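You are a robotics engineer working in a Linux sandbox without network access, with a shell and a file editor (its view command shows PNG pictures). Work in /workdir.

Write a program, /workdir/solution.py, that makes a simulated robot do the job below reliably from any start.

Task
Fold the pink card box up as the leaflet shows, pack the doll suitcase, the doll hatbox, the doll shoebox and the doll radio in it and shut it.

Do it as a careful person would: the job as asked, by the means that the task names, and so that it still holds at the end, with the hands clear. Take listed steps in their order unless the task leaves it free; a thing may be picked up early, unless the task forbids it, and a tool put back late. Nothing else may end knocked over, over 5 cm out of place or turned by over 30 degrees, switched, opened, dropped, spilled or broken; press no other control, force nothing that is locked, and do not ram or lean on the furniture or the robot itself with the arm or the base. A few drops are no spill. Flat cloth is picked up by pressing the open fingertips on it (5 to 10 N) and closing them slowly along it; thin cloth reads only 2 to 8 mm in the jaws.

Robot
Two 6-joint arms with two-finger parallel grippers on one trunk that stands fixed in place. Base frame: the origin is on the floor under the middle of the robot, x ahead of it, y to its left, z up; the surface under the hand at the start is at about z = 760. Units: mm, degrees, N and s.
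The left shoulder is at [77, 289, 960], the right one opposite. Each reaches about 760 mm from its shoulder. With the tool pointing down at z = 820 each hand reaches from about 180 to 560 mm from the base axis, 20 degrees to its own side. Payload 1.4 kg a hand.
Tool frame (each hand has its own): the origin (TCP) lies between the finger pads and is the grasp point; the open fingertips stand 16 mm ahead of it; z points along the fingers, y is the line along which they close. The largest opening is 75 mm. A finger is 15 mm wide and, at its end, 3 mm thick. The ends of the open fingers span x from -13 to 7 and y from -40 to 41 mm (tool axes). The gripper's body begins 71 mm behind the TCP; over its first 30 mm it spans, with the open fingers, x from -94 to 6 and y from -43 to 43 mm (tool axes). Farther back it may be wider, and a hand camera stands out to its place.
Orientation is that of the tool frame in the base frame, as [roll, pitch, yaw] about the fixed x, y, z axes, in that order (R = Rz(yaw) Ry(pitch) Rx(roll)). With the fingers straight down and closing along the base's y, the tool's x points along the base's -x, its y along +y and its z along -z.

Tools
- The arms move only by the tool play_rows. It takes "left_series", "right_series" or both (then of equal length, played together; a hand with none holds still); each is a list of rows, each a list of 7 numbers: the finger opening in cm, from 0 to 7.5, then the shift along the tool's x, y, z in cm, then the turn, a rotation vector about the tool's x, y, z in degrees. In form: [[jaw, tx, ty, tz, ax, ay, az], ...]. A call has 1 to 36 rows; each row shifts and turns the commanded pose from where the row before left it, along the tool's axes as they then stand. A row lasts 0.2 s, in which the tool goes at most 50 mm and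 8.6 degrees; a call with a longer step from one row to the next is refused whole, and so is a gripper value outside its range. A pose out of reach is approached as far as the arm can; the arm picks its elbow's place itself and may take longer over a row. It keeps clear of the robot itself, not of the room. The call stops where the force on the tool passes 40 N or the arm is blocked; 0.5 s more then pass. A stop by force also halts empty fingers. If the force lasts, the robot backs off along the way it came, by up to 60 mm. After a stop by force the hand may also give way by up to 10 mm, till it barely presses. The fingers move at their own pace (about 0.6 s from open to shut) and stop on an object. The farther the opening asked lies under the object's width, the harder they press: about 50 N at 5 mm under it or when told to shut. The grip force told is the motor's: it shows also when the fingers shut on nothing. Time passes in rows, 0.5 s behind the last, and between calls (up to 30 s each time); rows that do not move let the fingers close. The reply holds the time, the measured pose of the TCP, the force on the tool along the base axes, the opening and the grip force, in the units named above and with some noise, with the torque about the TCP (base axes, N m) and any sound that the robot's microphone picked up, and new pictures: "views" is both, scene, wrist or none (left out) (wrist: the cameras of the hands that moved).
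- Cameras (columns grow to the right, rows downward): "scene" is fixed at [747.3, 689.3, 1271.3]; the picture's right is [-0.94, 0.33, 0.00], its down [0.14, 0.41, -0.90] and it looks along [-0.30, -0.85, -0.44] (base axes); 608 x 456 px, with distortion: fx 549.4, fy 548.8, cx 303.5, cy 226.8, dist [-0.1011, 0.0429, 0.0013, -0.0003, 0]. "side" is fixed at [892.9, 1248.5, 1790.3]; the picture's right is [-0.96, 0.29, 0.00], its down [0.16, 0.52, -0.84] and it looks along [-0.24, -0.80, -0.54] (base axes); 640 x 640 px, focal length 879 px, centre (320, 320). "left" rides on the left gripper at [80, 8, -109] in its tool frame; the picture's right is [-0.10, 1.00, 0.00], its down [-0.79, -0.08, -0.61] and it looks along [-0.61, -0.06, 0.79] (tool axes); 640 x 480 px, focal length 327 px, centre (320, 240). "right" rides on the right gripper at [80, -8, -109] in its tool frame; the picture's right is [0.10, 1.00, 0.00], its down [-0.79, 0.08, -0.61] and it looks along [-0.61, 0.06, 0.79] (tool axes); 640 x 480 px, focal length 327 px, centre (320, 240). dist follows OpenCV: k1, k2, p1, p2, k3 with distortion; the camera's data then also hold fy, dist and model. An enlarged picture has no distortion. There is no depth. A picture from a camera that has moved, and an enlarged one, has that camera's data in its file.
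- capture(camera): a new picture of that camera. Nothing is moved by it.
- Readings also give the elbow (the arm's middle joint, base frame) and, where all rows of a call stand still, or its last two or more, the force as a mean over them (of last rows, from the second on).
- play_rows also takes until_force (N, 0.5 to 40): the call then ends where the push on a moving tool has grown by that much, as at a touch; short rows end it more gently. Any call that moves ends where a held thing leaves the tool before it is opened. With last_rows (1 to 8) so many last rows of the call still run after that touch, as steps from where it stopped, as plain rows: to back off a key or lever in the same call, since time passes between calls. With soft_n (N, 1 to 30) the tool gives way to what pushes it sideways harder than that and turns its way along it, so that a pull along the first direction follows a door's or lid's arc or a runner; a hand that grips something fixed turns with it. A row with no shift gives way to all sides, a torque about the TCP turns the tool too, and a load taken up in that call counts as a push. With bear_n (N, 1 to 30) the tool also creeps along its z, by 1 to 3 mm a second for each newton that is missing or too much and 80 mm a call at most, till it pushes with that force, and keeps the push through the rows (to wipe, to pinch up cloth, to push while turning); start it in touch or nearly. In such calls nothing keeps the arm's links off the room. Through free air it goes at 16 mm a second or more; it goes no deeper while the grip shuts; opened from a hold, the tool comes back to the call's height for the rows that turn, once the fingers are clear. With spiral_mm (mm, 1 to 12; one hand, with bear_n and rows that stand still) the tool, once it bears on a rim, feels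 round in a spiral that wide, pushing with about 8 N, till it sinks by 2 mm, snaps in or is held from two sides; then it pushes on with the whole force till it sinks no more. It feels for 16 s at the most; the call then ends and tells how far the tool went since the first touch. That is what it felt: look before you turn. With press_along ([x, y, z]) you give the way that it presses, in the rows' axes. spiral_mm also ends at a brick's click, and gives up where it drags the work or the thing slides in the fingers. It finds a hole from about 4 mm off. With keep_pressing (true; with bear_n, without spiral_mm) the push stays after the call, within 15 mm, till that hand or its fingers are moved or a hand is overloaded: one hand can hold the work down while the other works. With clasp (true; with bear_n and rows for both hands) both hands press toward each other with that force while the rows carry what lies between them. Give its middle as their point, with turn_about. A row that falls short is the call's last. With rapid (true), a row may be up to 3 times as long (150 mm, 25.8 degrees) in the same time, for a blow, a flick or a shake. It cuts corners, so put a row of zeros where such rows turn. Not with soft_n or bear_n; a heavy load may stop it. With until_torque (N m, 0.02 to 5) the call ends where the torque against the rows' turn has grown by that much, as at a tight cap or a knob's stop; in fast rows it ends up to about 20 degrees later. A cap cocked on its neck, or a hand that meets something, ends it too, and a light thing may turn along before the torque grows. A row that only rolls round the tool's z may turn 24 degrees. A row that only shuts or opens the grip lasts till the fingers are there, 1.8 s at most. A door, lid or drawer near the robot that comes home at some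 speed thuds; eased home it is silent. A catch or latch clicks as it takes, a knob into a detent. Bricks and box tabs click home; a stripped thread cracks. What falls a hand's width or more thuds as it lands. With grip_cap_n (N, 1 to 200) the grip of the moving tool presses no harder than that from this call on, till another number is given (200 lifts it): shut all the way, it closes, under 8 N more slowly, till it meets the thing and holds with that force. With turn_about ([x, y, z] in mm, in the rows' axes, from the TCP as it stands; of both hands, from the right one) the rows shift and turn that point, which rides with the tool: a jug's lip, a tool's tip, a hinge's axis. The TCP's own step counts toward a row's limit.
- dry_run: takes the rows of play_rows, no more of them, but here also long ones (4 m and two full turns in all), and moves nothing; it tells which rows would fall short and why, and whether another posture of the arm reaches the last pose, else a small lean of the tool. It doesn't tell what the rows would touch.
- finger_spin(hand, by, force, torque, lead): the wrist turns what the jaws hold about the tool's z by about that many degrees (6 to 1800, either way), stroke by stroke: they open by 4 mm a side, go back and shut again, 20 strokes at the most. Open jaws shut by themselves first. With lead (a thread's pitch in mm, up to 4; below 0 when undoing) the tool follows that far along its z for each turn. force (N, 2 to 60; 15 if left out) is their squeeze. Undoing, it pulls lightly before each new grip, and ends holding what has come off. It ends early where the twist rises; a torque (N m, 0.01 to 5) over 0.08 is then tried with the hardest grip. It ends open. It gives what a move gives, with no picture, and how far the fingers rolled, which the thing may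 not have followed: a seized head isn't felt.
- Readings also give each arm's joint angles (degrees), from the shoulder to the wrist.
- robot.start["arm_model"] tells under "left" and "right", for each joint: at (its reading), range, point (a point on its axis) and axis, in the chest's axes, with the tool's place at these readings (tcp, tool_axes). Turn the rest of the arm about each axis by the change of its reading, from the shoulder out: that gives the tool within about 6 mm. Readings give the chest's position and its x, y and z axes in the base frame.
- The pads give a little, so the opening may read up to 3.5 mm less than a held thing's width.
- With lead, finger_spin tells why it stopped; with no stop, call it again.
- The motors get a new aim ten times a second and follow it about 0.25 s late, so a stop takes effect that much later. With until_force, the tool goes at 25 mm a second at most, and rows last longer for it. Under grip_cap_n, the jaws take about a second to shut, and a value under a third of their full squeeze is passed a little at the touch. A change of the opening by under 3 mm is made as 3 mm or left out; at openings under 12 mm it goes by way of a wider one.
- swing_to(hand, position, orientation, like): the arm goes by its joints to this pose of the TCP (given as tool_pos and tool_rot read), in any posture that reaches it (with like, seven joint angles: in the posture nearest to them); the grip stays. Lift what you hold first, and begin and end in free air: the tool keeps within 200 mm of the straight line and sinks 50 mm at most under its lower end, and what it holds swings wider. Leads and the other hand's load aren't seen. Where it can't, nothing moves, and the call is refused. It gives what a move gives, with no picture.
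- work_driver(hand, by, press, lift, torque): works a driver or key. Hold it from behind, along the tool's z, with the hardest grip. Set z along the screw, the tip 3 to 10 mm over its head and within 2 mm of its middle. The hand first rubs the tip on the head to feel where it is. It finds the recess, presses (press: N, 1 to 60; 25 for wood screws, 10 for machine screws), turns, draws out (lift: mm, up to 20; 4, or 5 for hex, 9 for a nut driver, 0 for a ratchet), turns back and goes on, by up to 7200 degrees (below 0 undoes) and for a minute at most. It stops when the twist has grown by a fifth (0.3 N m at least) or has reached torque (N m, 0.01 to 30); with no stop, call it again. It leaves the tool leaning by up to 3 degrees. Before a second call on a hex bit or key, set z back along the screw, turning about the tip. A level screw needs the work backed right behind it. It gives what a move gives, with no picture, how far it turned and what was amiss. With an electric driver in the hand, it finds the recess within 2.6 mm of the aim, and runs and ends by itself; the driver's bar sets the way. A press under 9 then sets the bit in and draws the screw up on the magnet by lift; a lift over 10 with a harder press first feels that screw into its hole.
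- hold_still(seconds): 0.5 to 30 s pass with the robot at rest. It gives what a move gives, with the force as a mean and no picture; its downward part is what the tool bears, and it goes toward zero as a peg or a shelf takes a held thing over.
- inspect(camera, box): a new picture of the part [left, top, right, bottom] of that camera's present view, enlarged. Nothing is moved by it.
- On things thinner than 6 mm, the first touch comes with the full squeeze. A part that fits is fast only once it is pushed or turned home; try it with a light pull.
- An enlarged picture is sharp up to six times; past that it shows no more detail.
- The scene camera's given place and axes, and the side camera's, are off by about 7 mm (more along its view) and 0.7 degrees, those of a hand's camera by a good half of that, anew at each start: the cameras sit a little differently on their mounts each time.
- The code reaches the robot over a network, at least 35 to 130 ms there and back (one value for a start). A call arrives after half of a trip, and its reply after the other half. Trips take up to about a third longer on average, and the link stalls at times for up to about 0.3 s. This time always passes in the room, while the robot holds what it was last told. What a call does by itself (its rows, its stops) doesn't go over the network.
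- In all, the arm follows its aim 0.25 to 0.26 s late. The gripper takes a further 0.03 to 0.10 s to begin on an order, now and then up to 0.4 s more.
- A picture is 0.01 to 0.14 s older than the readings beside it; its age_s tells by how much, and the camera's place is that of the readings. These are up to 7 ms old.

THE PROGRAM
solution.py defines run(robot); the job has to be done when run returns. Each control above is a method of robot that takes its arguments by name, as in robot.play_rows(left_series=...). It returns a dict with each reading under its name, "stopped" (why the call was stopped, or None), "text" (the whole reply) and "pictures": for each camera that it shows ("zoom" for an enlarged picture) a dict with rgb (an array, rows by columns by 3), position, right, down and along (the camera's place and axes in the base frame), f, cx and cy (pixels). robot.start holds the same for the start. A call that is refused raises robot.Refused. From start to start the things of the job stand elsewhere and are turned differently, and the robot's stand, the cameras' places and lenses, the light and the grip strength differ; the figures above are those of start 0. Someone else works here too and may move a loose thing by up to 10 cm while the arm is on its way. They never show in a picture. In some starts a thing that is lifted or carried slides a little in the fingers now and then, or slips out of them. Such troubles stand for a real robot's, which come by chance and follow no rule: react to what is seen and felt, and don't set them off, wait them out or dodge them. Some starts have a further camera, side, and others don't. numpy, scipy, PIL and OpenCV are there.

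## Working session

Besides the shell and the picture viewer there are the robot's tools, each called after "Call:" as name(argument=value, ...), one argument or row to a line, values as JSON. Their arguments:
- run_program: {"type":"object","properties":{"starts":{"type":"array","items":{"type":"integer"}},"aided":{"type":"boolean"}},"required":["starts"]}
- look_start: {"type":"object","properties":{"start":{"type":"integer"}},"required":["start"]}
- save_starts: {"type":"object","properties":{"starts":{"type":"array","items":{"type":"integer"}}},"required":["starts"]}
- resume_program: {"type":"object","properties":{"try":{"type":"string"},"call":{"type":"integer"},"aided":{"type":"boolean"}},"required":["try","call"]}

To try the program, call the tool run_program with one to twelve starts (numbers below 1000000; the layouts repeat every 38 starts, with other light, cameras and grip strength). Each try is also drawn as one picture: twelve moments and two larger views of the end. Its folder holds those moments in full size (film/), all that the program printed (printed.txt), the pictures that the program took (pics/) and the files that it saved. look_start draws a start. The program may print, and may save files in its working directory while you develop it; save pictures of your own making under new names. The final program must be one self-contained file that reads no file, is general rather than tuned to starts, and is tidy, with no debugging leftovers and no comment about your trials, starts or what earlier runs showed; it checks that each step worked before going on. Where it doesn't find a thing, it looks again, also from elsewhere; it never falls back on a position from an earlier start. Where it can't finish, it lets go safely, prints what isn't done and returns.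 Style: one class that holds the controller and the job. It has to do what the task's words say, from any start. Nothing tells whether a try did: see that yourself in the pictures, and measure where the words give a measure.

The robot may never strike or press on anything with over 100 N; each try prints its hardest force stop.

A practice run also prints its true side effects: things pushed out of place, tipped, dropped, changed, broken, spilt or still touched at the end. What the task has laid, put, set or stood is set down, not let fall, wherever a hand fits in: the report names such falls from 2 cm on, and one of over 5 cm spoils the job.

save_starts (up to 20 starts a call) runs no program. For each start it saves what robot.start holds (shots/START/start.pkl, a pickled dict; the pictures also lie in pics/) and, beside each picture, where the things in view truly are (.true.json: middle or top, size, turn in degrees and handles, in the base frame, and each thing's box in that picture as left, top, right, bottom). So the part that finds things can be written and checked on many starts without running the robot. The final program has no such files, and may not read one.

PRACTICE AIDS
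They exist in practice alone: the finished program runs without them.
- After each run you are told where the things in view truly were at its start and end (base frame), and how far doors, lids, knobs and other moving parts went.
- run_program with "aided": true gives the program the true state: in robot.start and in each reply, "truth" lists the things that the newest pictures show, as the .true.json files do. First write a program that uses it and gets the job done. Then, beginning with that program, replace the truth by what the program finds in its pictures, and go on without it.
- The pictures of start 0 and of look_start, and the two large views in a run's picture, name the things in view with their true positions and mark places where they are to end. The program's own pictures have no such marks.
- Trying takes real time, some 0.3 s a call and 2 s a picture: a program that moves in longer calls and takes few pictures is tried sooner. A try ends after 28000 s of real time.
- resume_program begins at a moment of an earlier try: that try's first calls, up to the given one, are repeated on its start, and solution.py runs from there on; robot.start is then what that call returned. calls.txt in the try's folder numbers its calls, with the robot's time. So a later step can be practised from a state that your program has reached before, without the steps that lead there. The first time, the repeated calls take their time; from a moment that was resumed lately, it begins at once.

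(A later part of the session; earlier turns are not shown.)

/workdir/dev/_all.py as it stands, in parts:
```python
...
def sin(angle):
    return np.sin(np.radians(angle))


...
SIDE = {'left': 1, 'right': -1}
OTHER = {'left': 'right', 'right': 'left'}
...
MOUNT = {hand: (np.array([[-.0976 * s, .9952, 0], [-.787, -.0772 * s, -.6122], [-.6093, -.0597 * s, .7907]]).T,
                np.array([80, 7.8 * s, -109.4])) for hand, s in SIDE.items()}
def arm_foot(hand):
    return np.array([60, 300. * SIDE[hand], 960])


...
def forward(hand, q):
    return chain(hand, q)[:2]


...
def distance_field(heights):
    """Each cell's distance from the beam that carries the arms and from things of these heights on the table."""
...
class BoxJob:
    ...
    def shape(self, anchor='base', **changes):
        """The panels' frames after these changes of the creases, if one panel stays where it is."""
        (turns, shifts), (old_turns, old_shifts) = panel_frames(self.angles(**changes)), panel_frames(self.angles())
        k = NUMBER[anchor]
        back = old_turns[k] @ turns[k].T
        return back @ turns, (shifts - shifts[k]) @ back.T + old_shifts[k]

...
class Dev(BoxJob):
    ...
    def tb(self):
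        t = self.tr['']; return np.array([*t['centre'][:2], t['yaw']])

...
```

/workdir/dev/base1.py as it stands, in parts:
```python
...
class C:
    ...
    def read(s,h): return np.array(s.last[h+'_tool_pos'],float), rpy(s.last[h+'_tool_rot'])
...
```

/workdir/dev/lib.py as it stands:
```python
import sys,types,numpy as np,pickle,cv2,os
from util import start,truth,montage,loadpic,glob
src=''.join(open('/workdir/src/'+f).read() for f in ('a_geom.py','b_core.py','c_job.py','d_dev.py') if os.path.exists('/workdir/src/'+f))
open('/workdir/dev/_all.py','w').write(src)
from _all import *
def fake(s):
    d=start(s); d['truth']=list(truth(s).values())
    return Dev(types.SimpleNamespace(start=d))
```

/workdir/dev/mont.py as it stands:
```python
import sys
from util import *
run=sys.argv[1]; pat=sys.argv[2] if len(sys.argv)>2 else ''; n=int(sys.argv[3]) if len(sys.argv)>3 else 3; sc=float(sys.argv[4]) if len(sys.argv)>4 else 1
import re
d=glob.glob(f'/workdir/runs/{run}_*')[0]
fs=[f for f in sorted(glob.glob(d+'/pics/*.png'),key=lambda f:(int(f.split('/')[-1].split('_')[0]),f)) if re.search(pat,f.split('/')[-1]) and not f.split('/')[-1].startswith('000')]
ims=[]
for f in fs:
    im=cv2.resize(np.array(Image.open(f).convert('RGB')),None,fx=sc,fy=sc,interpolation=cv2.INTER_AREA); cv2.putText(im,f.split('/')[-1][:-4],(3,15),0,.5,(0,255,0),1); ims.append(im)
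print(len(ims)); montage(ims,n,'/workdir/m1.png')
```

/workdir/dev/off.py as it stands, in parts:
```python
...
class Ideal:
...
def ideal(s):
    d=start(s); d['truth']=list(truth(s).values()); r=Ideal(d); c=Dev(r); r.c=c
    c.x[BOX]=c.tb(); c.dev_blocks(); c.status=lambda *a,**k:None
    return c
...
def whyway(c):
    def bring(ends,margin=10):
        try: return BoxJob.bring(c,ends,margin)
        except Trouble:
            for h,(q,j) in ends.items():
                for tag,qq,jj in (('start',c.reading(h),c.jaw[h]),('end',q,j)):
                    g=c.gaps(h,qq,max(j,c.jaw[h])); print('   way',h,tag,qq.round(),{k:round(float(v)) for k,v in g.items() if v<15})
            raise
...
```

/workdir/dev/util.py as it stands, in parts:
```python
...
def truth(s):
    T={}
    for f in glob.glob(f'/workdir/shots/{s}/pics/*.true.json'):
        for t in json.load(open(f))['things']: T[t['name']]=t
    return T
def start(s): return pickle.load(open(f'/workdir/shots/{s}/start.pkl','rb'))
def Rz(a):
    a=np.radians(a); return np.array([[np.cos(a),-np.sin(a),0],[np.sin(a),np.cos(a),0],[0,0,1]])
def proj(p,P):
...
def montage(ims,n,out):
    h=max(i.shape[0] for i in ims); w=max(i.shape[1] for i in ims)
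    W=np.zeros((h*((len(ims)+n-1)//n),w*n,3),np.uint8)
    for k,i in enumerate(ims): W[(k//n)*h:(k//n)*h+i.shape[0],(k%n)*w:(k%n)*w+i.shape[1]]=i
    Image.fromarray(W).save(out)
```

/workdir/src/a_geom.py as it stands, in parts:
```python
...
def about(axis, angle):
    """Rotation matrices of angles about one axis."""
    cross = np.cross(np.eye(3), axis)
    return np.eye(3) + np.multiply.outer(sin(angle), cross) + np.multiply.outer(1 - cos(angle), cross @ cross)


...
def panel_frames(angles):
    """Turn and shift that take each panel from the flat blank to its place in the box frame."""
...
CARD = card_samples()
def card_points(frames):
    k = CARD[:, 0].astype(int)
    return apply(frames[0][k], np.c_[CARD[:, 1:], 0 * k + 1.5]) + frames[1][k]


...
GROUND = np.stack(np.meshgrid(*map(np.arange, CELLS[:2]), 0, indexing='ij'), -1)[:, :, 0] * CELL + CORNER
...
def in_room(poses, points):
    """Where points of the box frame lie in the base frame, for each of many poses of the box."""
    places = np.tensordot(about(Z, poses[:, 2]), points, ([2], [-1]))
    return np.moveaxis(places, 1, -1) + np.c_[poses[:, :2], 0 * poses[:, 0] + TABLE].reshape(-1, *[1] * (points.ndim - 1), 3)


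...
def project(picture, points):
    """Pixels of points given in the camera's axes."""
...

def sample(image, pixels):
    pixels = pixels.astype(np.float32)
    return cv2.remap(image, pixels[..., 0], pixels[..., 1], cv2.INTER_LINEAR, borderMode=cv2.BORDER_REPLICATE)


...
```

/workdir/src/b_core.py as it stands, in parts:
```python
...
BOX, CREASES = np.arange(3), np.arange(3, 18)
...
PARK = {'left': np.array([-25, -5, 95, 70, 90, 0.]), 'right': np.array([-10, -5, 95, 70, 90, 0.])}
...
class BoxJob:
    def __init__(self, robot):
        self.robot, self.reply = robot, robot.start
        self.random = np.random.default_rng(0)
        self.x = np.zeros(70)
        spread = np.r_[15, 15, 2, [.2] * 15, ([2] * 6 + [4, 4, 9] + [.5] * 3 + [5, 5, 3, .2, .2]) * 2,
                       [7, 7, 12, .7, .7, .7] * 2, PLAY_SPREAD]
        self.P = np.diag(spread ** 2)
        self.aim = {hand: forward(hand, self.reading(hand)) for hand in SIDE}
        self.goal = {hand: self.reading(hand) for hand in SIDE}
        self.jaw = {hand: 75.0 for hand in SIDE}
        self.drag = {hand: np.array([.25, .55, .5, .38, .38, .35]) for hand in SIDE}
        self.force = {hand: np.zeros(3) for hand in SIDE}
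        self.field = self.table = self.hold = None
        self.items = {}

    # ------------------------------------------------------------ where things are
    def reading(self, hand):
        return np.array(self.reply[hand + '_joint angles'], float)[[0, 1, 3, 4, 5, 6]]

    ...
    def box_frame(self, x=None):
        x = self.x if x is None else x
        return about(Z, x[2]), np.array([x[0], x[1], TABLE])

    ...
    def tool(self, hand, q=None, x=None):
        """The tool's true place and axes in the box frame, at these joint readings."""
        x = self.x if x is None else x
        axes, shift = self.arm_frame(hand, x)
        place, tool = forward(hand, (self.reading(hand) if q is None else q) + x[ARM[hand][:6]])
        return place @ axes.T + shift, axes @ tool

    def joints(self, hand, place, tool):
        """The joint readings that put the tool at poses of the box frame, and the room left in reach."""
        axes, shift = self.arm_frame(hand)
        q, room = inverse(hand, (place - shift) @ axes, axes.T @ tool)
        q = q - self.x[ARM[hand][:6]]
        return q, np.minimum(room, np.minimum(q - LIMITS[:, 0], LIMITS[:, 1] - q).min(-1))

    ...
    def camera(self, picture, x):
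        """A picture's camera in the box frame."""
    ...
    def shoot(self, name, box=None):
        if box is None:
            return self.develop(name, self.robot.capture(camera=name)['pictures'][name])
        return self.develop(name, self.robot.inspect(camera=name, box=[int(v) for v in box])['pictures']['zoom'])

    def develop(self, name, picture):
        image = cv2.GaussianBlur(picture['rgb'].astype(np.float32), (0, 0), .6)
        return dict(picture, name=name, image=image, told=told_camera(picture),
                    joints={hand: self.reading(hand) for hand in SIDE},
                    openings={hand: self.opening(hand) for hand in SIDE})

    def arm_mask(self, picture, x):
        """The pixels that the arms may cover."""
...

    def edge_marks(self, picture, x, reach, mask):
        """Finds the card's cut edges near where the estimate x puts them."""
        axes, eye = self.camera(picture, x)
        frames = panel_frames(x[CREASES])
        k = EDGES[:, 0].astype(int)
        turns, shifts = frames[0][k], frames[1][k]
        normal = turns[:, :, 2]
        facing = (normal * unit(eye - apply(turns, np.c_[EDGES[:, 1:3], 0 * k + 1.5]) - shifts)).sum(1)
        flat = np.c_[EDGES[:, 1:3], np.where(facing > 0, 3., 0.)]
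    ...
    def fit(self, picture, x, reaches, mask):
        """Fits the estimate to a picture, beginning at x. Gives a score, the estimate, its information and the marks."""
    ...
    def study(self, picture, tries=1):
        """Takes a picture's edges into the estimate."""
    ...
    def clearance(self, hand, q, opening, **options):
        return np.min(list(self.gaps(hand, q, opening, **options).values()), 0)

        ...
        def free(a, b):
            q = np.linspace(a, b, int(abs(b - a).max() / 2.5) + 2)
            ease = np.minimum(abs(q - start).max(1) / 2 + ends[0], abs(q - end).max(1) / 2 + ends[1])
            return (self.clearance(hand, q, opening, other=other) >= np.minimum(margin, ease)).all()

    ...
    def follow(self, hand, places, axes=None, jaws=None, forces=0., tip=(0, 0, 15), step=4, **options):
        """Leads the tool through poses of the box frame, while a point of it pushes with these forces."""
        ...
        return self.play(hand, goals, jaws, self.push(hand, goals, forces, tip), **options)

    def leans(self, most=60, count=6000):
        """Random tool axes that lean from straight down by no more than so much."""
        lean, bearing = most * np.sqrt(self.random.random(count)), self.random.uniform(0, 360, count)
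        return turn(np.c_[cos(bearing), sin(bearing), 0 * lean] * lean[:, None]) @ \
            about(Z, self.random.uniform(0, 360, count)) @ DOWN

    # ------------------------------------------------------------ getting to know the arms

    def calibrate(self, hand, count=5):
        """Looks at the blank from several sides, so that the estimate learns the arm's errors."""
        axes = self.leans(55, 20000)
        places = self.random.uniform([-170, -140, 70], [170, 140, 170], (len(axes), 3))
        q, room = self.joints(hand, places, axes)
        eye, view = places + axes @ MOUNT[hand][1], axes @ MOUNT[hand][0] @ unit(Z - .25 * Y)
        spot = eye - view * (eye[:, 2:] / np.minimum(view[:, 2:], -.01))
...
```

```bash
cd /workdir; for r in 040 044 045; do echo "== $r"; cat runs/${r}_start25/printed.txt | cut -c1-165 | head -42; done; sed -n '/def fold_over/,/def grip/p' runs/034_start25/solution.py | head -40
```

```text
== 040
   arranged right q [-10.7  37.4 104.4  44.   70.2  17.6] lean 19 at [151.3  87.2  32.3] hold (array([-44.5,  27. ,   3. ]), 36) 12s
rearR 0.4208414276247019
 90 r fold_ear tip [148.2  84.   17.7] err [ 0.8 -0.4 -0.4] F [-0.2 -0.1  0.5] w 0.0 sideR=94 sideL=93 earR=-44? earL=-43 rearR=-44 rearL=-43 box [ 398. -118. -125.]
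 91 r fold_ear tip [95.7 35.3 32.1] err [-3.8  1.9 -3. ] F [-2.2 -0.2  0. ] w 7.6 sideR=89 rearR=172  t=283/31
 92 r fold_ear tip [96.8 32.8 71.7] err [ 0.8 -0.5  0.6] F [-0.4 -1.3 -1.7] w 11.7 sideR=85 rearR=93  t=286/36
   now 
   arranged right q [ 18.4  11.1 138.1  34.5  86.   58.9] lean 3 at [144.2 -85.5  43.3] hold (array([-44.5,  27. ,   3. ]), 36) 6s
earR 1.1990783534893295
 95 r fold_ear tip [146.3 -87.4  27.2] err [ 2.1 -1.1 -1.1] F [-0.8 -0.1  1.3] w 0.0   t=291/46
 96 r fold_ear tip [ 97.8 -38.6  33.7] err [-1.6 -6.8 -1.4] F [-2.8 -0.5 -0.5] w 7.9 sideR=86 earR=172  t=298/60
 97 r fold_ear tip [ 89.9 -33.1  70.9] err [ 0.9 -1.3 -0.1] F [ 1.6  0.4 -0.7] w 12.2 sideR=90 earR=93  t=301/64
   now 
   arranged left q [ 25.9  30.2 121.6  -7.9  65.6  -1. ] lean 41 at [-152.   -92.2   29.8] hold (array([15.6, 61.5,  3. ]), 7) 22s
earL 0.728233874234345
103 l fold_ear tip [-147.   -84.2   18.5] err [ 0.8 -1.  -0. ] F [0.2 0.2 1.5] w 0.0   t=319/91
104 l fold_ear tip [-97.8 -36.   37.2] err [ 1.6 -3.7  1.8] F [ 0.8 -4.7  2.3] w 7.0 sideL=90 earL=172  t=327/105
105 l fold_ear tip [-96.3 -33.2  68.9] err [-0.3 -1.  -2.6] F [ 0.2 -0.7 -0.9] w 12.4 sideL=87 earL=94  t=329/109
   now 
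   arranged right q [21.7 61.7 53.7 47.2 84.7 49.6] lean 20 at [-142.7   82.8   42.4] hold (array([-16.4, -95.3,   3. ]), 22) 24s
rearL 0.8727312348893042
113 r fold_ear tip [-147.2   85.2   29.6] err [0.3 0.6 1.3] F [-3.1  2.   1. ] w 0.0   t=356/137
114 r fold_ear tip [-95.7  35.   35.2] err [3.7 1.7 0. ] F [ 5.  -2.5 -0.7] w 7.4 front=2 back=-2 sideL=89 rearL=172  t=363/151
115 r fold_ear tip [-88.   31.5  68.2] err [ 1.  -1.9 -3. ] F [-0.2 -0.5 -0.8] w 12.4 front=0 back=-0 sideL=92 rearL=94  t=366/156
   now 
saved ears.pkl at call 116
   arranged right q [27.  57.3 61.4 59.6 91.2 61.5] lean 5 at [-95.2  15.5  36. ] hold (array([  0.7, -89.3,   3. ]), 37) 20s
121 r take tip [-94.   15.2  21.7] err [ 1.7 -1.4  0.7] F [-0.4  0.2  1.3] w 36.5   t=382/180
123 r break_front tip [-96.4 -19.6  74.8] err [-0.6 -0.9  0.2] F [-3.5  2.1 -2.6] w 2.2 front=41 back=-1 earR=92 earL=92 box [ 382. -110. -126.] t=387/188
124 r break_front tip [-95.6  16.4  22.4] err [ 0.1 -0.2  1.4] F [ 4.6 -4.2 -0.5] w 2.2 front=0 back=1 box [ 397. -120. -126.] t=390/193
125 r let_go tip [-91.3  12.4  62.6] err [ 2.8 -0.9 -3.2] F [-3.   1.8 -0.5] w 35.6   t=392/197
   now front=8
saved ajar.pkl at call 127
   arranged left q [ 51.4  27.2 124.1  18.8  80.9 107. ] lean 11 at [  14.4 -186.    17.9] hold (array([16.3, 43.8,  3. ]), 31) 20s
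131 l roll_front tip [  16.3 -183.8    3.3] err [-0.3  0.3  0.1] F [-0.4  0.2  1.5] w 0.0 lid=1  t=417/224
132   key 0 tip [  16.7 -170.8    8.6] err [0.1 7.3 5.4] F [-1.9 -8.1  0. ] w 0.0   t=418/226
133   key 1 tip [  17.1 -163.9   34.7] err [0.5 6.8 5.9] F [-0.9 -6.8  0.4] w 0.0 front=21 top=3 inner=2  t=419/229
134   key 2 tip [  17.6 -146.    61.7] err [ 1.  10.7  9.6] F [-0.5 -6.7  1.8] w 0.0 front=34 top=9 inner=8  t=421/232
135   key 3 tip [  17.8 -113.1   85.2] err [ 1.2 23.8 14.3] F [-0.7 -4.4  0.8] w 0.0 front=57 top=10 inner=9  t=423/235
136   key 4 tip [ 17.2 -88.5  93.1] err [ 0.6 24.4  9.3] F [ 0.1 -4.2 -0.5] w 0.0 front=74 top=8 inner=7  t=425/238
137   key 5 tip [ 16.4 -66.3  96.5] err [-0.2 20.   6.7] F [-1.  -6.3 -1.2] w 0.0 front=88 top=7 inner=6  t=427/242
138   key 6 tip [ 16.  -51.1  92. ] err [-0.6 15.8  1. ] F [-0.1 -7.6  0.1] w 7.9 front=91 top=20 inner=13 earR=93 earL=94  t=428/244
139   key 7 tip [ 14.2 -35.2  87. ] err [-2.4 22.8  3.7] F [ 1.  -2.5  2.7] w 21.2 top=25 inner=10  t=429/246
== 044
   arranged left q [ 49.   21.8 131.3   8.3  63.8 -74.3] lean 29 at [ -34.5 -185.4   18.4] hold (array([ 2.6, 33.2,  3. ]), 20) 16s
131 l roll_front tip [ -27.3 -182.2    5.1] err [ 0.4  0.4 -0.3] F [-0.5  0.7  0.4] w 0.0 front=8 back=1 sideR=90 sideL=92 earR=92 earL=92 rearR=93 rearL=94 box [ 39
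132   key 0 tip [ -28.7 -173.6    7.7] err [-1.   3.1  2.4] F [ 0.3 -8.8  0.6] w 0.0   t=412/21
133   key 1 tip [ -27.5 -165.3   34.3] err [0.2 3.6 2.9] F [-0.6 -5.1 -0.4] w 0.0 front=19 top=2 inner=2  t=414/24
134   key 2 tip [ -27.1 -153.6   57. ] err [0.7 0.3 1.6] F [ 0.3 -2.7 -1.1] w 0.0 front=31 top=6 inner=5  t=416/27
135   key 3 tip [ -27.6 -140.    71. ] err [ 0.2 -7.1 -0.3] F [ 0.2 -6.2  0.2] w 0.0 front=39 top=9 inner=8  t=417/30
136   key 4 tip [ -26.8 -110.9   88.9] err [ 0.9 -3.4  8.1] F [-0.4 -5.3  2.9] w 0.0 front=57 top=11 inner=10  t=419/33
137   key 5 tip [-26.2 -75.1  87. ] err [1.6 4.6 4.3] F [ 0.9 -4.  -0.4] w 0.0 front=84 top=7 inner=6  t=420/36
138 l steer tip [-27.5 -57.9  84.4] err [ 0.2  3.7 -1.1] F [-0.9 -8.2  1.2] w 0.0 front=91 top=14 inner=11  t=422/38
      share 0.8539351636477994
139 l steer tip [-26.5 -59.8  78. ] err [1.2 2.6 1.9] F [1. 1. 4.] w 24.3 top=29 inner=14 earR=96 earL=96  t=423/40
      share 0.829831312068617
140 l steer tip [-27.3 -60.9  64.9] err [0.4 5.  2.3] F [0.2 0.3 3.4] w 49.1 top=48 earR=97 earL=97  t=424/43
      share 0.8423111629160143
141 l steer tip [-26.3 -60.8  50.5] err [1.4 4.3 1.6] F [0.1 0.4 4.8] w 58.0 top=66 inner=13  t=425/45
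      share 0.8897697482398429
142 l steer tip [-28.  -58.3  36. ] err [-0.2  3.8 -2.2] F [ 0.9 -0.1  3.9] w 51.5 front=89 top=92 inner=11 earR=93 earL=93  t=427/47
      share 0.8325033335416798
143 down tip [-29.5 -56.8   5.8] err [-1.8 -0.8 -2.7] F [-0.5 -3.8  5.8] w 32.0 top=97 inner=54 earR=90 earL=90  t=430/52
144 l roll_front tip [-27.5 -55.9   7.2] err [ 0.2  0.1 -6.2] F [ 0.6  3.9 -3.1] w 34.0 front=88 top=96 inner=52  t=431/56
145 clamp tip [-26.6 -60.3   7.8] err [ 1.1 -4.3 -5.6] F [0.1 2.1 0. ] w 22.9 front=90 top=84 inner=79  t=433/60
15.7
146 press 6 tip [-28.5 -62.9   5.6] err [-1.9 -2.6 -2.2] F [ 0.9 -2.   6.1] w 19.3 top=76 inner=92  t=434/63
147 press 12 tip [-28.3 -65.8   4.2] err [-1.8 -5.5 -3.6] F [ 0.3 -3.3 10.7] w 14.6 top=69 inner=104  t=435/65
148 press 18 tip [-28.4 -69.2   2.5] err [-1.9 -8.9 -5.3] F [-0.1  0.4 17.2] w 9.4 top=72 inner=108  t=436/68
149 press 24 tip [-29.8 -70.7   0.5] err [ -3.3 -10.4  -7.4] F [-0.1 -0.2 21.8] w 9.2   t=437/70
151 open tip [-27.6 -73.7   6.2] err [ 2.2 -3.   5.7] F [ 0.1 -1.7  1.4] w 26.1 top=76 inner=103  t=440/78
152   key 0 tip [-24.4 -61.7   9.9] err [ 2.4 -1.   2.1] F [-0.3 -5.1  0.3] w 26.3   t=442/80
153   key 1 tip [-26.4 -60.4  75.1] err [ 0.5  0.3 -2.7] F [ 0.5 -0.9 -1.1] w 26.1 top=77 inner=102  t=445/84
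   now 
saved state.pkl at call 155
== 045
156 l run tip [-19.5 -66.4  61.7] err [ 0.8  0.6 -3.5] F [-0.3  3.  -0.2] w 4.3 front=90 top=77 inner=102 back=1 sideR=90 sideL=92 earR=90 earL=90 rearR=93 rearL=94 
157 l run tip [-20.1 -64.6  56. ] err [0.3 2.3 0.8] F [-0.4 -2.4  1.3] w 4.3   t=450/84
   !! 158 ['heard: click, click']
158 l run tip [-26.  -65.4  50.1] err [-0.   1.6 -1.9] F [-0.5  1.8  5. ] w 4.3 top=81 inner=98  t=451/85
160 l run tip [-27.1 -65.9  49. ] err [-1.1  1.1 -3. ] F [0.1 0.8 8.9] w 4.3   t=452/88
162 l run tip [-27.4 -65.5  48.2] err [-1.4  1.5 -3.8] F [-0.7  1.8 14.2] w 4.3   t=454/90
164 l run tip [-27.8 -65.9  46.5] err [-1.8  1.1 -5.5] F [ 0.6  0.2 18. ] w 4.3 top=85 inner=94  t=455/92
166 l run tip [-28.4 -68.1  43.4] err [-2.4 -1.1 -8.6] F [-0.1  1.7 22.8] w 4.3 top=89 inner=90  t=456/95
168 l run tip [-20.8 -66.5  81.2] err [-0.5  0.4 -4. ] F [-1.3  0.3 -0.4] w 4.3   t=460/100
   now 
saved state.pkl at call 169
    def fold_over(self, name, length, along, region, force, press):
        """Pushes a panel that is ajar up and over, presses it nearly flat, and lets it come back."""
        out = np.cross(Z, PANELS[name][2])
        angles = np.r_[np.linspace(min(max(self.angle(name), 4), 60), 78, 6), 90, 105, 120, 135, 150, 176]
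        depths = np.where(angles < 82, np.minimum(length * sin(angles), 7 + angles / 10), 0)
        move = self.edge_stroke(name, length, along, angles, depths, np.interp(angles, [45, 90], [60, 30]))
        hand, move = self.arrange(move, region, -min(28, 2.8 * force) * Z)
        self.follow(hand, move.places[1] - Z, move.axes[1], tip=move.tip)
        forces = np.outer(np.interp(angles, [45, 80, 135, 176], [-force, -.6 * force, -.6 * force, -.25 * press]), out) + \
            np.outer(np.interp(angles, [0, 15, 40, 90, 135, 176], [0, .25 * force, .25 * force, 0, -force, -press]), Z)
        self.follow(hand, move.places[2:], jaws=move.jaws[2:], forces=forces, tip=move.tip)
        self.note(self.robot.hold_still(seconds=2))
        self.status(hand, 'pressed', move.tip * [1, .5, 1])
        self.follow(hand, [*move.places[:7:-1], move.places[8] + 14 * out, move.places[8] + 14 * out + 30 * Z], tip=move.tip, step=7)

    def grip(self, name, spots, inward, slant, shapes, count=2500, opening=36, **more):
```

```bash
cd /workdir; ls runs | tr '\n' ' '; ls runs/011_start25/pics | head -40 | tr '\n' ' '; ls shots/6 shots/6/pics; cat dev/util.py; cd dev; python mont.py 011 'left|right' 4 0.62
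```

```text
003_start5 004_start10 005_start10 006_start10 007_start5 008_start25 009_start25 009_start34 010_start25 011_start25 012_start25 013_start25 014_start25 015_start25 016_start25 017_start25 018_start25 019_start25 020_start25 021_start25 022_start25 023_start25 024_start25 025_start25 026_start25 027_start25 028_start25 029_start25 030_start25 031_start25 032_start25 033_start25 034_start25 035_start25 036_start25 037_start25 038_start25 039_start25 040_start25 041_start25 042_start25 043_start25 044_start25 045_start25 046_start25 047_start25 048_start25 049_start25 050_start25 051_start25 052_start25 053_start25 054_start25 055_start25 000_left.json 000_left.png 000_right.json 000_right.png 000_scene.json 000_scene.png 000_side.json 000_side.png 003_right.json 003_right.png 006_right.json 006_right.png 010_right.json 010_right.png 013_right.json 013_right.png 015_right.json 015_right.png 019_right.json 019_right.png 023_left.json 023_left.png 026_left.json 026_left.png 028_left.json 028_left.png 032_left.json 032_left.png 034_left.json 034_left.png 037_left.json 037_left.png shots/6:
pics
start.pkl

shots/6/pics:
000_left.json
000_left.png
000_left.true.json
000_right.json
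000_right.png
000_right.true.json
000_scene.json
000_scene.png
000_scene.true.json
000_side.json
000_side.png
000_side.true.json
import json,glob,pickle,numpy as np,cv2
from PIL import Image
def truth(s):
    T={}
    for f in glob.glob(f'/workdir/shots/{s}/pics/*.true.json'):
        for t in json.load(open(f))['things']: T[t['name']]=t
    return T
def start(s): return pickle.load(open(f'/workdir/shots/{s}/start.pkl','rb'))
def Rz(a):
    a=np.radians(a); return np.array([[np.cos(a),-np.sin(a),0],[np.sin(a),np.cos(a),0],[0,0,1]])
def proj(p,P):
    R=np.array([p['right'],p['down'],p['along']],float)
    q=(np.asarray(P,float)-np.array(p['position']))@R.T
    x=q[...,0]/q[...,2]; y=q[...,1]/q[...,2]
    if 'dist' in p:
        k1,k2,p1,p2,k3=p['dist']; r2=x*x+y*y; g=1+k1*r2+k2*r2*r2+k3*r2**3
        x,y=x*g+2*p1*x*y+p2*(r2+2*x*x), y*g+p1*(r2+2*y*y)+2*p2*x*y
    u=np.stack([p['f']*x+p['cx'],p.get('fy',p['f'])*y+p['cy']],-1)
    u[q[...,2]<=0]=-1e4
    return u
def rect(p,c,yaw,x0,x1,y0,y1,sc,z=763):
    X,Y=np.meshgrid(np.arange(x0,x1,1/sc),np.arange(y1,y0,-1/sc))
    P=np.stack([X,Y,0*X],-1)@Rz(yaw).T+np.array([c[0],c[1],z])
    u=proj(p,P).astype(np.float32)
    return cv2.remap(p['rgb'],u[...,0],u[...,1],cv2.INTER_CUBIC)
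def loadpic(path):
    p=json.load(open(path[:-4]+'.json')); p['rgb']=np.array(Image.open(path).convert('RGB')); return p
def montage(ims,n,out):
    h=max(i.shape[0] for i in ims); w=max(i.shape[1] for i in ims)
    W=np.zeros((h*((len(ims)+n-1)//n),w*n,3),np.uint8)
    for k,i in enumerate(ims): W[(k//n)*h:(k//n)*h+i.shape[0],(k%n)*w:(k%n)*w+i.shape[1]]=i
    Image.fromarray(W).save(out)
12
```

View /workdir/m1.png

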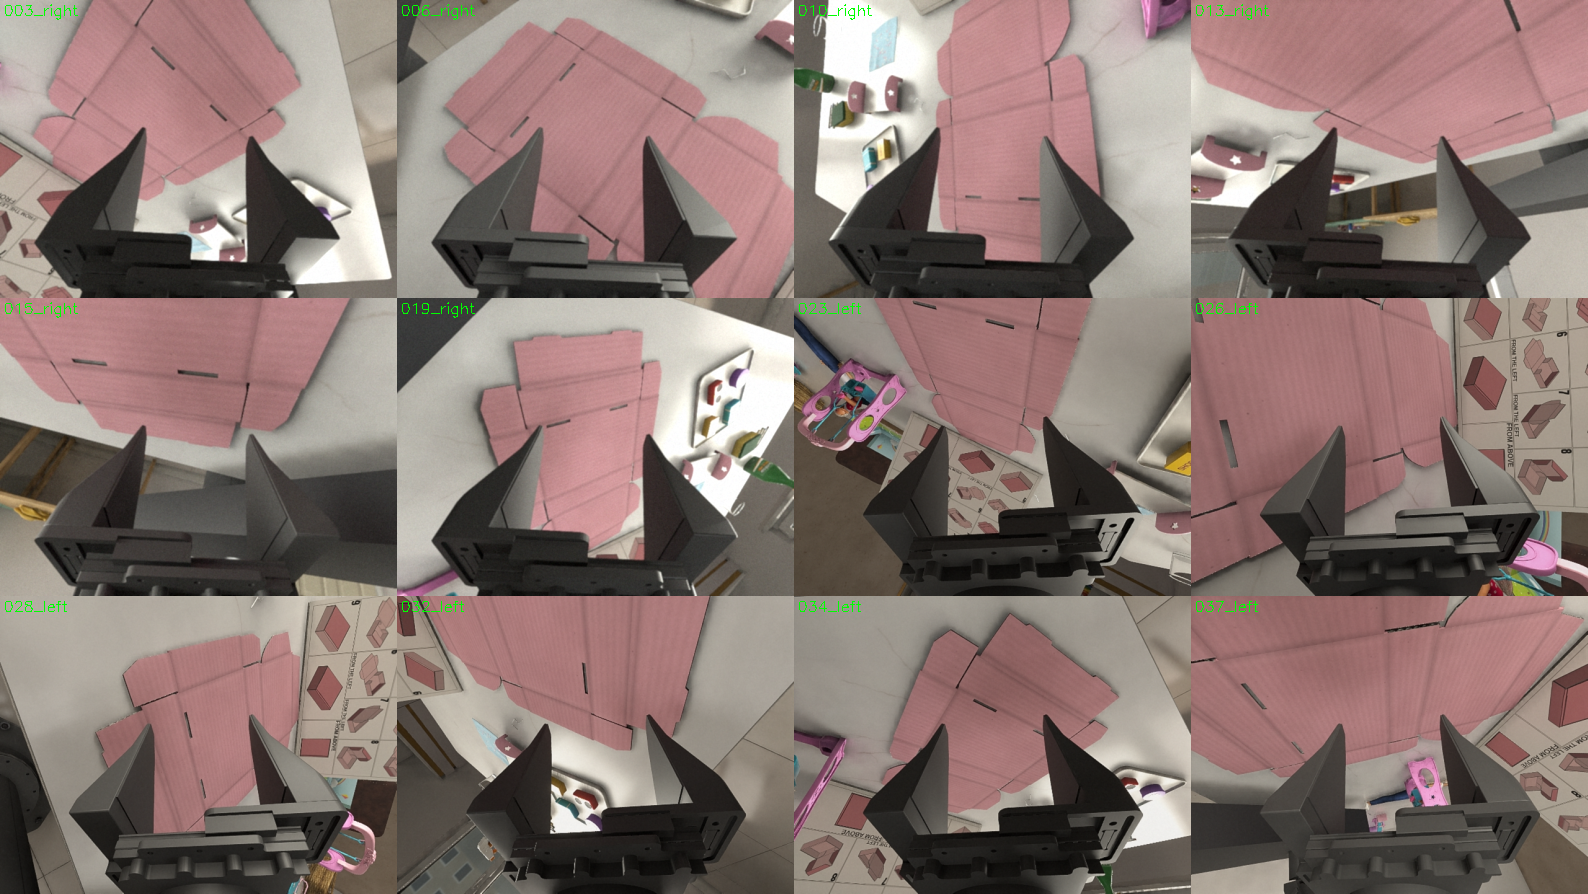

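```bash
cd /workdir/dev; cat > t46.py <<'E'
from util import *
import colorsys
np.set_printoptions(precision=2,suppress=True,linewidth=200)
rows={k:[] for k in ('card','table','doll suitcase','doll hatbox','doll shoebox','doll radio')}
crops=[]
for s in range(38):
    d=start(s); T=truth(s); b=T['pink card box']
    for n,p in d['pictures'].items():
        rgb=cv2.blur(p['rgb'],(3,3)).astype(float); H,W=rgb.shape[:2]
        mx,mn=rgb.max(2),rgb.min(2); grey=(mx-mn<.25*mx)&(mx>90)&(mx<250)
        wb=np.median(rgb[grey]/rgb[grey].mean(1,keepdims=True),0); rows['table'].append(wb)
        P=np.array([[x,y,0] for x in (-60,0,60) for y in (-100,0,100,200)])@Rz(b['yaw']).T+[*b['centre'][:2],763]
        u=proj(p,P); ok=(u>0).all(1)&(u[:,0]<W-1)&(u[:,1]<H-1); c=rgb[u[ok,1].astype(int),u[ok,0].astype(int)]/wb
        c=c[c[:,0]-c[:,1]>12]
        rows['card']+=list(np.c_[(c[:,0]-c[:,1])/c[:,0],(c[:,2]-c[:,1])/c[:,0],c[:,0]])
    p=d['pictures']['scene']
    if s%2==0:
        t=T.get('small white tray') or T['doll radio']; u=proj(p,np.array([t['centre']],float))[0].astype(int)
        im=np.pad(p['rgb'],((100,100),(100,100),(0,0)))[u[1]+100-55:u[1]+100+55,u[0]+100-90:u[0]+100+90]
        crops.append(cv2.resize(im,None,fx=1.75,fy=1.75,interpolation=cv2.INTER_CUBIC))
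for k in ('card','table'): print(k); print(np.percentile(rows[k],[0,1,10,50,90,99,100],axis=0).T)
print(T['doll radio'],T['doll suitcase'],T['doll hatbox'],T['doll shoebox'],sep='\n'); print(list(T))
montage(crops,5,'/workdir/m1.png')
E
python t46.py
```

```text
card
[[  0.15   0.22   0.24   0.25   0.27   0.29   0.43]
 [ -0.05   0.01   0.04   0.06   0.07   0.09   0.1 ]
 [ 63.93 121.63 140.45 167.93 200.77 232.34 242.41]]
table
[[0.98 0.99 1.02 1.05 1.09 1.12 1.13]
 [0.97 0.98 0.99 1.   1.01 1.02 1.02]
 [0.88 0.88 0.91 0.95 0.98 1.02 1.03]]
{'name': 'doll radio', 'centre': [510.0, 37.0, 772.0], 'size': [52.0, 30.0, 17.0], 'yaw': -110.0, 'tilt': 0, 'foot_top_z': [764.0, 781.0], 'box': [43, 292, 89, 315]}
{'name': 'doll suitcase', 'centre': [472.0, 157.0, 773.0], 'size': [60.0, 48.0, 18.0], 'yaw': -112.0, 'tilt': 0, 'foot_top_z': [764.0, 782.0], 'box': [103, 263, 154, 295]}
{'name': 'doll hatbox', 'centre': [436.0, 72.0, 773.0], 'size': [44.0, 44.0, 18.0], 'yaw': -116.0, 'tilt': 0, 'foot_top_z': [764.0, 782.0], 'box': [35, 249, 78, 281]}
{'name': 'doll shoebox', 'centre': [550.0, 120.0, 773.0], 'size': [50.0, 30.0, 18.0], 'yaw': -123.0, 'tilt': 0, 'foot_top_z': [764.0, 782.0], 'box': [111, 301, 147, 326]}
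['pink card box', 'doll suitcase', 'pink card box inside', 'doll hatbox', 'doll shoebox', 'doll radio', 'pink card box front wall', 'pink card box wall top', 'pink card box inner wall', 'pink card box right front ear', 'pink card box right side', 'pink card box left front ear', 'pink card box left side', 'pink card box back wall', 'pink card box right back ear', 'pink card box left back ear']
```

View /workdir/m1.png

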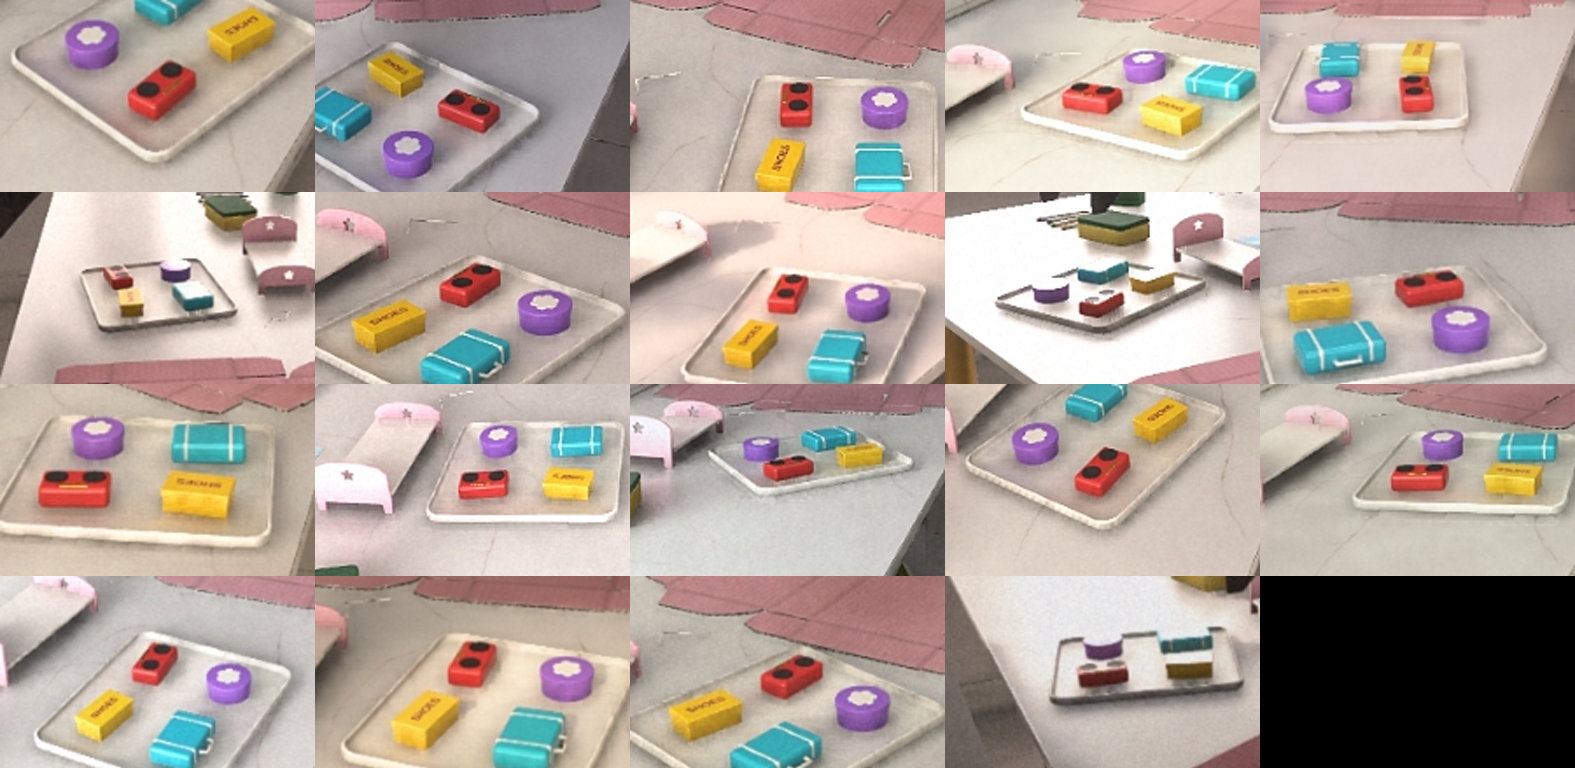

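```bash
cd /workdir/src; df -h /workdir | tail -1; python - <<'E'
s=open('a_geom.py').read()
s=s.replace('''def sample(image, pixels):''','''def white_of(image):
    """The colour that grey things have in a picture."""
    light = image.max(2)
    greys = image[(np.ptp(image, axis=2) < .2 * light) & (light > 80) & (light < 250)]
    return np.median(greys / greys.mean(1, keepdims=True), 0) if len(greys) > 500 else np.ones(3, np.float32)


def card_colour(image):
    """Which pixels have the colour of the card."""
    green, blue = (image[..., i] / np.maximum(image[..., 0], 1) for i in (1, 2))
    return (green > .45) & (green < .86) & (blue - green > -.03) & (blue - green < .15) & (image[..., 0] > 22)


def bright_colour(image, hue):
    """Which pixels have a strong colour of about this hue."""
    hues, strength, light = np.moveaxis(cv2.cvtColor(image, cv2.COLOR_RGB2HSV), -1, 0)
    return (abs((hues - hue + 180) % 360 - 180) < 17) & (strength > (.55 if hue < 90 else .3)) & (light > 35)


def cover(views, points, parts):
    """The weight of the pixels that some convex solids cover. Parts tells the solid that each point belongs to."""
    total = 0
    for view in views:
        seen = (points - view.eye) @ view.axes
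        pixels = np.int32(np.clip((project(view.picture, seen) + .5) / view.shrink - .5, -2000, 2000) * 16)
        mask = np.zeros(view.weights.shape, np.uint8)
        for part in np.unique(parts[seen[:, 2] > 15]):
            cv2.fillConvexPoly(mask, cv2.convexHull(pixels[(parts == part) & (seen[:, 2] > 15)]), 1, shift=4)
        total += view.weights[mask > 0].sum()
    return total


def climb(score, start, steps, halvings):
    """The best score near a start, and where it is found."""
    value, place, steps = score(start), start, np.diag(steps)
    for _ in range(halvings + 1):
        old = None
        while old != value:
            old = value
            for step in (*steps, *-steps):
                value, place = max((value, place), (score(place + step), place + step), key=lambda pair: pair[0])
        steps = steps / 2
    return value, place


def sample(image, pixels):''')
open('a_geom.py','w').write(s)
s=open('b_core.py').read()
s=s.replace('''        image = cv2.GaussianBlur(picture['rgb'].astype(np.float32), (0, 0), .6)
        return dict(picture, name=name, image=image,''','''        image = cv2.GaussianBlur(picture['rgb'].astype(np.float32), (0, 0), .6)
        if name not in self.white:
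            self.white[name] = white_of(image)
        return dict(picture, name=name, image=image / self.white[name],''')
s=s.replace("        self.items = {}\n","        self.items, self.white = {}, {}\n",1)
s=s.replace('''    def edge_marks(self''','''    def view(self, picture, matching, distance, shrink=4):
        """A picture's camera in the base frame, and for each pixel its area at a distance, counted against if it
        doesn't match and left out if an arm may cover it."""
        (axes, eye), (box, origin) = self.camera(picture, self.x), self.box_frame()
        weights = np.float32(np.where(matching, 1, -1) * (self.arm_mask(picture, self.x) == 0))
        weights = cv2.resize(weights, None, fx=1 / shrink, fy=1 / shrink, interpolation=cv2.INTER_AREA)
        return SimpleNamespace(picture=picture, axes=box @ axes, eye=origin + box @ eye, shrink=shrink,
                               weights=weights * (shrink * distance(origin + box @ eye) / picture['f']) ** 2)

    def card_views(self, pictures):
        return [self.view(picture, card_colour(picture['image']), lambda eye: np.linalg.norm(eye - self.box_frame()[1]))
                for picture in pictures]

    def card_cover(self, views, pose, angles):
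        return cover(views, in_room(np.array([pose]), card_points(panel_frames(angles)))[0], CARD[:, 0])

    def find_box(self, pictures):
        """Finds the flat blank anywhere on the table."""
        self.x[BOX] = 400, 0, 0
        views, votes = self.card_views(pictures), 0
        for view in views:
            seen = (GROUND - view.eye) @ view.axes
            votes += np.sign(sample(np.pad(view.weights, 1), project(view.picture, seen) / view.shrink + 1)) * (seen[..., 2] > 0)
        votes = ndimage.gaussian_filter(np.sign(votes), 12)
        spot, angles = GROUND[np.unravel_index(votes.argmax(), votes.shape)], self.angles()
        starts = [np.r_[(spot - 50 * about(Z, yaw)[1] * [-1, 1, 1])[:2], yaw] for yaw in range(0, 360, 30)]
        fits = [climb(lambda pose: self.card_cover(views, pose, angles), start, [24, 24, 12], 1) for start in starts]
        fits = [climb(lambda pose: self.card_cover(views, pose, angles), pose, [6, 6, 3], 2)
                for _, pose in sorted(fits, key=lambda fit: -fit[0])[:5]]
        self.fits = fits
        area, self.x[BOX] = max(fits, key=lambda fit: fit[0])
        return area

    def edge_marks(self''')
open('b_core.py','w').write(s)
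E
cat > ../dev/t47.py <<'E'
from lib import *
import time,sys
for s in range(38):
    c=fake(s); t=time.time()
    pics=[c.develop(n,p) for n,p in c.reply['pictures'].items() if n!='side']
    a=c.find_box(pics); e=c.x[BOX]-c.tb(); e[2]=(e[2]+180)%360-180
    alt=[f[0] for f in c.fits if abs((f[1][2]-c.x[2]+180)%360-180)>30]
    print(s,list(c.reply['pictures']).count('side'),round(a),round(max(alt,default=0)),e,f'{time.time()-t:.1f}')
E
cd ../dev; python t47.py
```

```text
/dev/vda        252G  2.1G   80G   3% /
0 1 219451 0 [ -8.8 -14.    0.5] 0.7
1 1 191106 0 [10.5  3.  -4.2] 0.7
2 1 153837 0 [ 5.7 16.   0. ] 0.7
3 1 142421 0 [11.7 14.   0.2] 0.7
4 1 198589 0 [21.  27.3  0.5] 0.7
5 1 199003 0 [ 1.7  0.5 -2. ] 0.7
6 1 157322 0 [14.  -8.7  2. ] 0.7
7 1 177770 0 [-4.5  6.5 -5. ] 0.7
8 1 166503 0 [2. 2. 0.] 0.7
9 1 185628 0 [-6.5 -4.7  2.5] 0.7
10 1 144315 0 [ -2.3 -13.5   1. ] 0.8
11 1 170126 0 [ 4.8 19.   2. ] 0.7
12 1 191455 0 [-2.3 15.   1. ] 0.7
13 1 153504 0 [ 7.2 -6.   0.5] 0.7
14 1 150690 0 [ 6.   3.  -1.2] 0.6
15 1 138150 0 [-5.8 -1.   0.2] 0.7
16 1 152521 0 [-0.5 12.8 -2.8] 0.7
17 1 136214 0 [ 0.5 13.  -3.2] 0.7
18 1 182532 0 [-2.   0.8  0.8] 0.7
19 1 151093 0 [16.2 11.   0. ] 0.7
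20 1 120279 0 [5.2 1.5 1. ] 0.7
21 1 272801 0 [10.5  2.   0. ] 0.7
22 1 130110 0 [ 0.  -3.5 -2.2] 0.7
23 1 187454 0 [-3.3 12.   1. ] 0.7
24 1 149498 0 [16.7  1.   0.5] 0.8
25 1 168212 0 [ 0.  -5.   0.5] 0.7
26 1 142596 0 [-1.8  4.5  1.8] 0.7
27 1 190760 0 [-7.5 -7.   0. ] 0.7
28 1 142637 0 [-3.8 -3.   1.5] 0.7
29 1 126561 0 [-10.8 -20.5  -2. ] 0.7
30 1 118982 0 [ -3.  -12.    1.8] 0.6
31 1 214796 0 [ 8.5 -2.8  5.5] 0.7
32 1 211536 0 [ 3.5 -3.7  0. ] 0.7
33 1 156816 153721 [-12.5   1.    0. ] 0.6
34 1 235712 0 [-6.  -4.2  1. ] 0.7
35 1 162167 0 [-4.8  7.5  0.2] 0.6
36 1 196810 0 [-9.  -6.5  1. ] 0.7
37 1 149286 0 [11.5 18.5  2.8] 0.7
```

```bash
cd /workdir/src; python - <<'E'
s=open('b_core.py').read()
s=s.replace("        self.fits = fits\n","")
old=s[s.index("    # ------------------------------------------------------------ getting to know the arms"):]
new='''    # ------------------------------------------------------------ looking around

    def lookouts(self, hand, low, high, steep, count=20000):
        """Random joint readings with the fingers between two corners (box frame) and the camera looking down at
        least so steeply; and the camera's axes and place at each."""
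        axes = self.leans(70, count)
        places = self.random.uniform(low, high, (count, 3))
        q, room = self.joints(hand, places, axes)
        eyes, axes = places + axes @ MOUNT[hand][1], axes @ MOUNT[hand][0]
        good = (room > 7) & (axes[:, 2, 2] < -sin(steep))
        return q[good], axes[good], eyes[good]

    @staticmethod
    def in_sight(axes, eyes, points):
        """For each of a hand camera's poses, which points lie in the part of its picture that the hand leaves free."""
        x, y, z = np.moveaxis((points - eyes[:, None]) @ axes, -1, 0)
        return (abs(x) < .9 * z) & (y > -.68 * z) & (y < .12 * z)

    def survey(self, count=7):
        """Takes pictures of the table from high above it, with each hand."""
        feet = np.min([np.linalg.norm(GROUND - arm_foot(hand), axis=-1) for hand in SIDE], 0)
        self.field, pictures = distance_field(np.where(feet > 310, 300, 0)), []
        ground = np.array([(x, y, z) for x in range(-450, 451, 50) for y in range(-300, 451, 50) for z in (0, 150)], float)
        worth = np.exp(-(ground[:, :2] ** 2).sum(1) / 450 ** 2) * (in_room(self.x[None, BOX], ground)[0, :, 0] > 150)
        for hand in SIDE:
            place, axes = self.tool(hand)
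            self.follow(hand, place * [1, 1, 0] + 345 * Z, step=30)
        for hand in ('right', 'left'):
            self.bring({OTHER[hand]: (PARK[OTHER[hand]], 75)})
            q, axes, eyes = (part[:500] for part in self.lookouts(hand, (-400, -400, 335), (400, 400, 400), 52))
            sight = self.in_sight(axes, eyes, ground) * (self.clearance(hand, q, 75) > 12)[:, None]
            fresh = 1. * (self.in_sight(axes, eyes, card_points(self.shape())).mean(1) > .35)
            for _ in range(count):
                best = (sight @ worth * fresh * np.exp(-np.linalg.norm(q - self.reading(hand), axis=1) / 400)).argmax()
                worth *= 1 - .25 * sight[best]
                fresh *= 1 - np.exp(-((eyes - eyes[best]) ** 2).sum(1) / 90 ** 2)
                self.bring({hand: (q[best], 75)})
                pictures.append(self.shoot(hand))
        return pictures

    def calibrate(self, hand, count=4):
        """Looks at the blank from several sides and from near by, so that the estimate learns the arm's errors."""
        q, axes, eyes = self.lookouts(hand, (-170, -140, 70), (170, 140, 150), 35)
        q = q[self.in_sight(axes, eyes, card_points(self.shape())[::5]).mean(1) > .45][:200]
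        q = q[self.clearance(hand, q, 75) > 35]
        apart = np.full(len(q), 1e3) - np.linalg.norm(q - self.reading(hand), axis=1)
        for _ in range(min(count, len(q))):
            best = apart.argmax()
            apart = np.minimum(apart, np.linalg.norm((q - q[best]) * [2, 1.5, 1, 1, 1.5, .6], axis=1))
            self.bring({hand: (q[best], 75)}, margin=25)
            self.study(self.shoot(hand), tries=3)
'''
s=s.replace(old,new)
open('b_core.py','w').write(s)
E
cat > ../dev/t48.py <<'E'
from off import *
import time,_all
for s in (25,6,22,3):
    c=ideal(s); whyway(c); t=time.time()
    c.shoot=lambda h:(h,c.tool(h)[0],c.reading(h))
    _all.Dev.follow=BoxJob.follow
    for h in SIDE: print(h,forward(h,PARK[h])[0])
    p=c.survey(); print(s,c.robot.n,time.time()-t)
    if s==25:
        for x in p: print(x)
E
cd ../dev; python t48.py
```

```text
left [ 316.3  419.5 1042.1]
right [ 338.5 -349.1 1042.1]
25 24 2.2318837642669678
('right', array([220.2, -10.5, 390.4]), array([  38.2,  -43. ,  109.6,   78. ,  119.8, -102.9]))
('right', array([ 137.9, -148.4,  366.5]), array([  6.2, -48.7, 121.8,  69.2,  51.5,  98.4]))
('right', array([  14.2, -169.9,  391.6]), array([ 43. , -10.8,  84.9,  74.8,  81.7, 106.6]))
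('right', array([142.9, -60.9, 339.4]), array([ 62.1, -20.7, 108. ,  80.3, 129.9, -56.8]))
('right', array([-136.6, -117.5,  381.4]), array([  58.7,   16.4,   64.8,   61.3,  105.9, -107.4]))
('right', array([186.5, -91.1, 335.8]), array([ 71.3, -49.2, 120.5,  78.3, 120.3, -81.2]))
('right', array([ 93.1, 175. , 344.2]), array([-22.6,  14.1,  94.4,  46.5,  25.2, 106.9]))
('left', array([  -3.7, -294. ,  392.4]), array([ 100.6,  -37.9,  120.2,   50. ,  131.3, -102. ]))
('left', array([  73.5, -177.6,  397.8]), array([ 85.6,  13.2,  62.4,  76.9, 119.5, -80.8]))
('left', array([  -3.7, -294. ,  392.4]), array([ 100.6,  -37.9,  120.2,   50. ,  131.3, -102. ]))
('left', array([  -3.7, -294. ,  392.4]), array([ 100.6,  -37.9,  120.2,   50. ,  131.3, -102. ]))
('left', array([  -3.7, -294. ,  392.4]), array([ 100.6,  -37.9,  120.2,   50. ,  131.3, -102. ]))
('left', array([  -3.7, -294. ,  392.4]), array([ 100.6,  -37.9,  120.2,   50. ,  131.3, -102. ]))
('left', array([  -3.7, -294. ,  392.4]), array([ 100.6,  -37.9,  120.2,   50. ,  131.3, -102. ]))
left [ 316.3  419.5 1042.1]
right [ 338.5 -349.1 1042.1]
6 21 0.5911531448364258
left [ 316.3  419.5 1042.1]
right [ 338.5 -349.1 1042.1]
22 23 1.4452331066131592
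left [ 316.3  419.5 1042.1]
right [ 338.5 -349.1 1042.1]
3 23 1.0213005542755127
```

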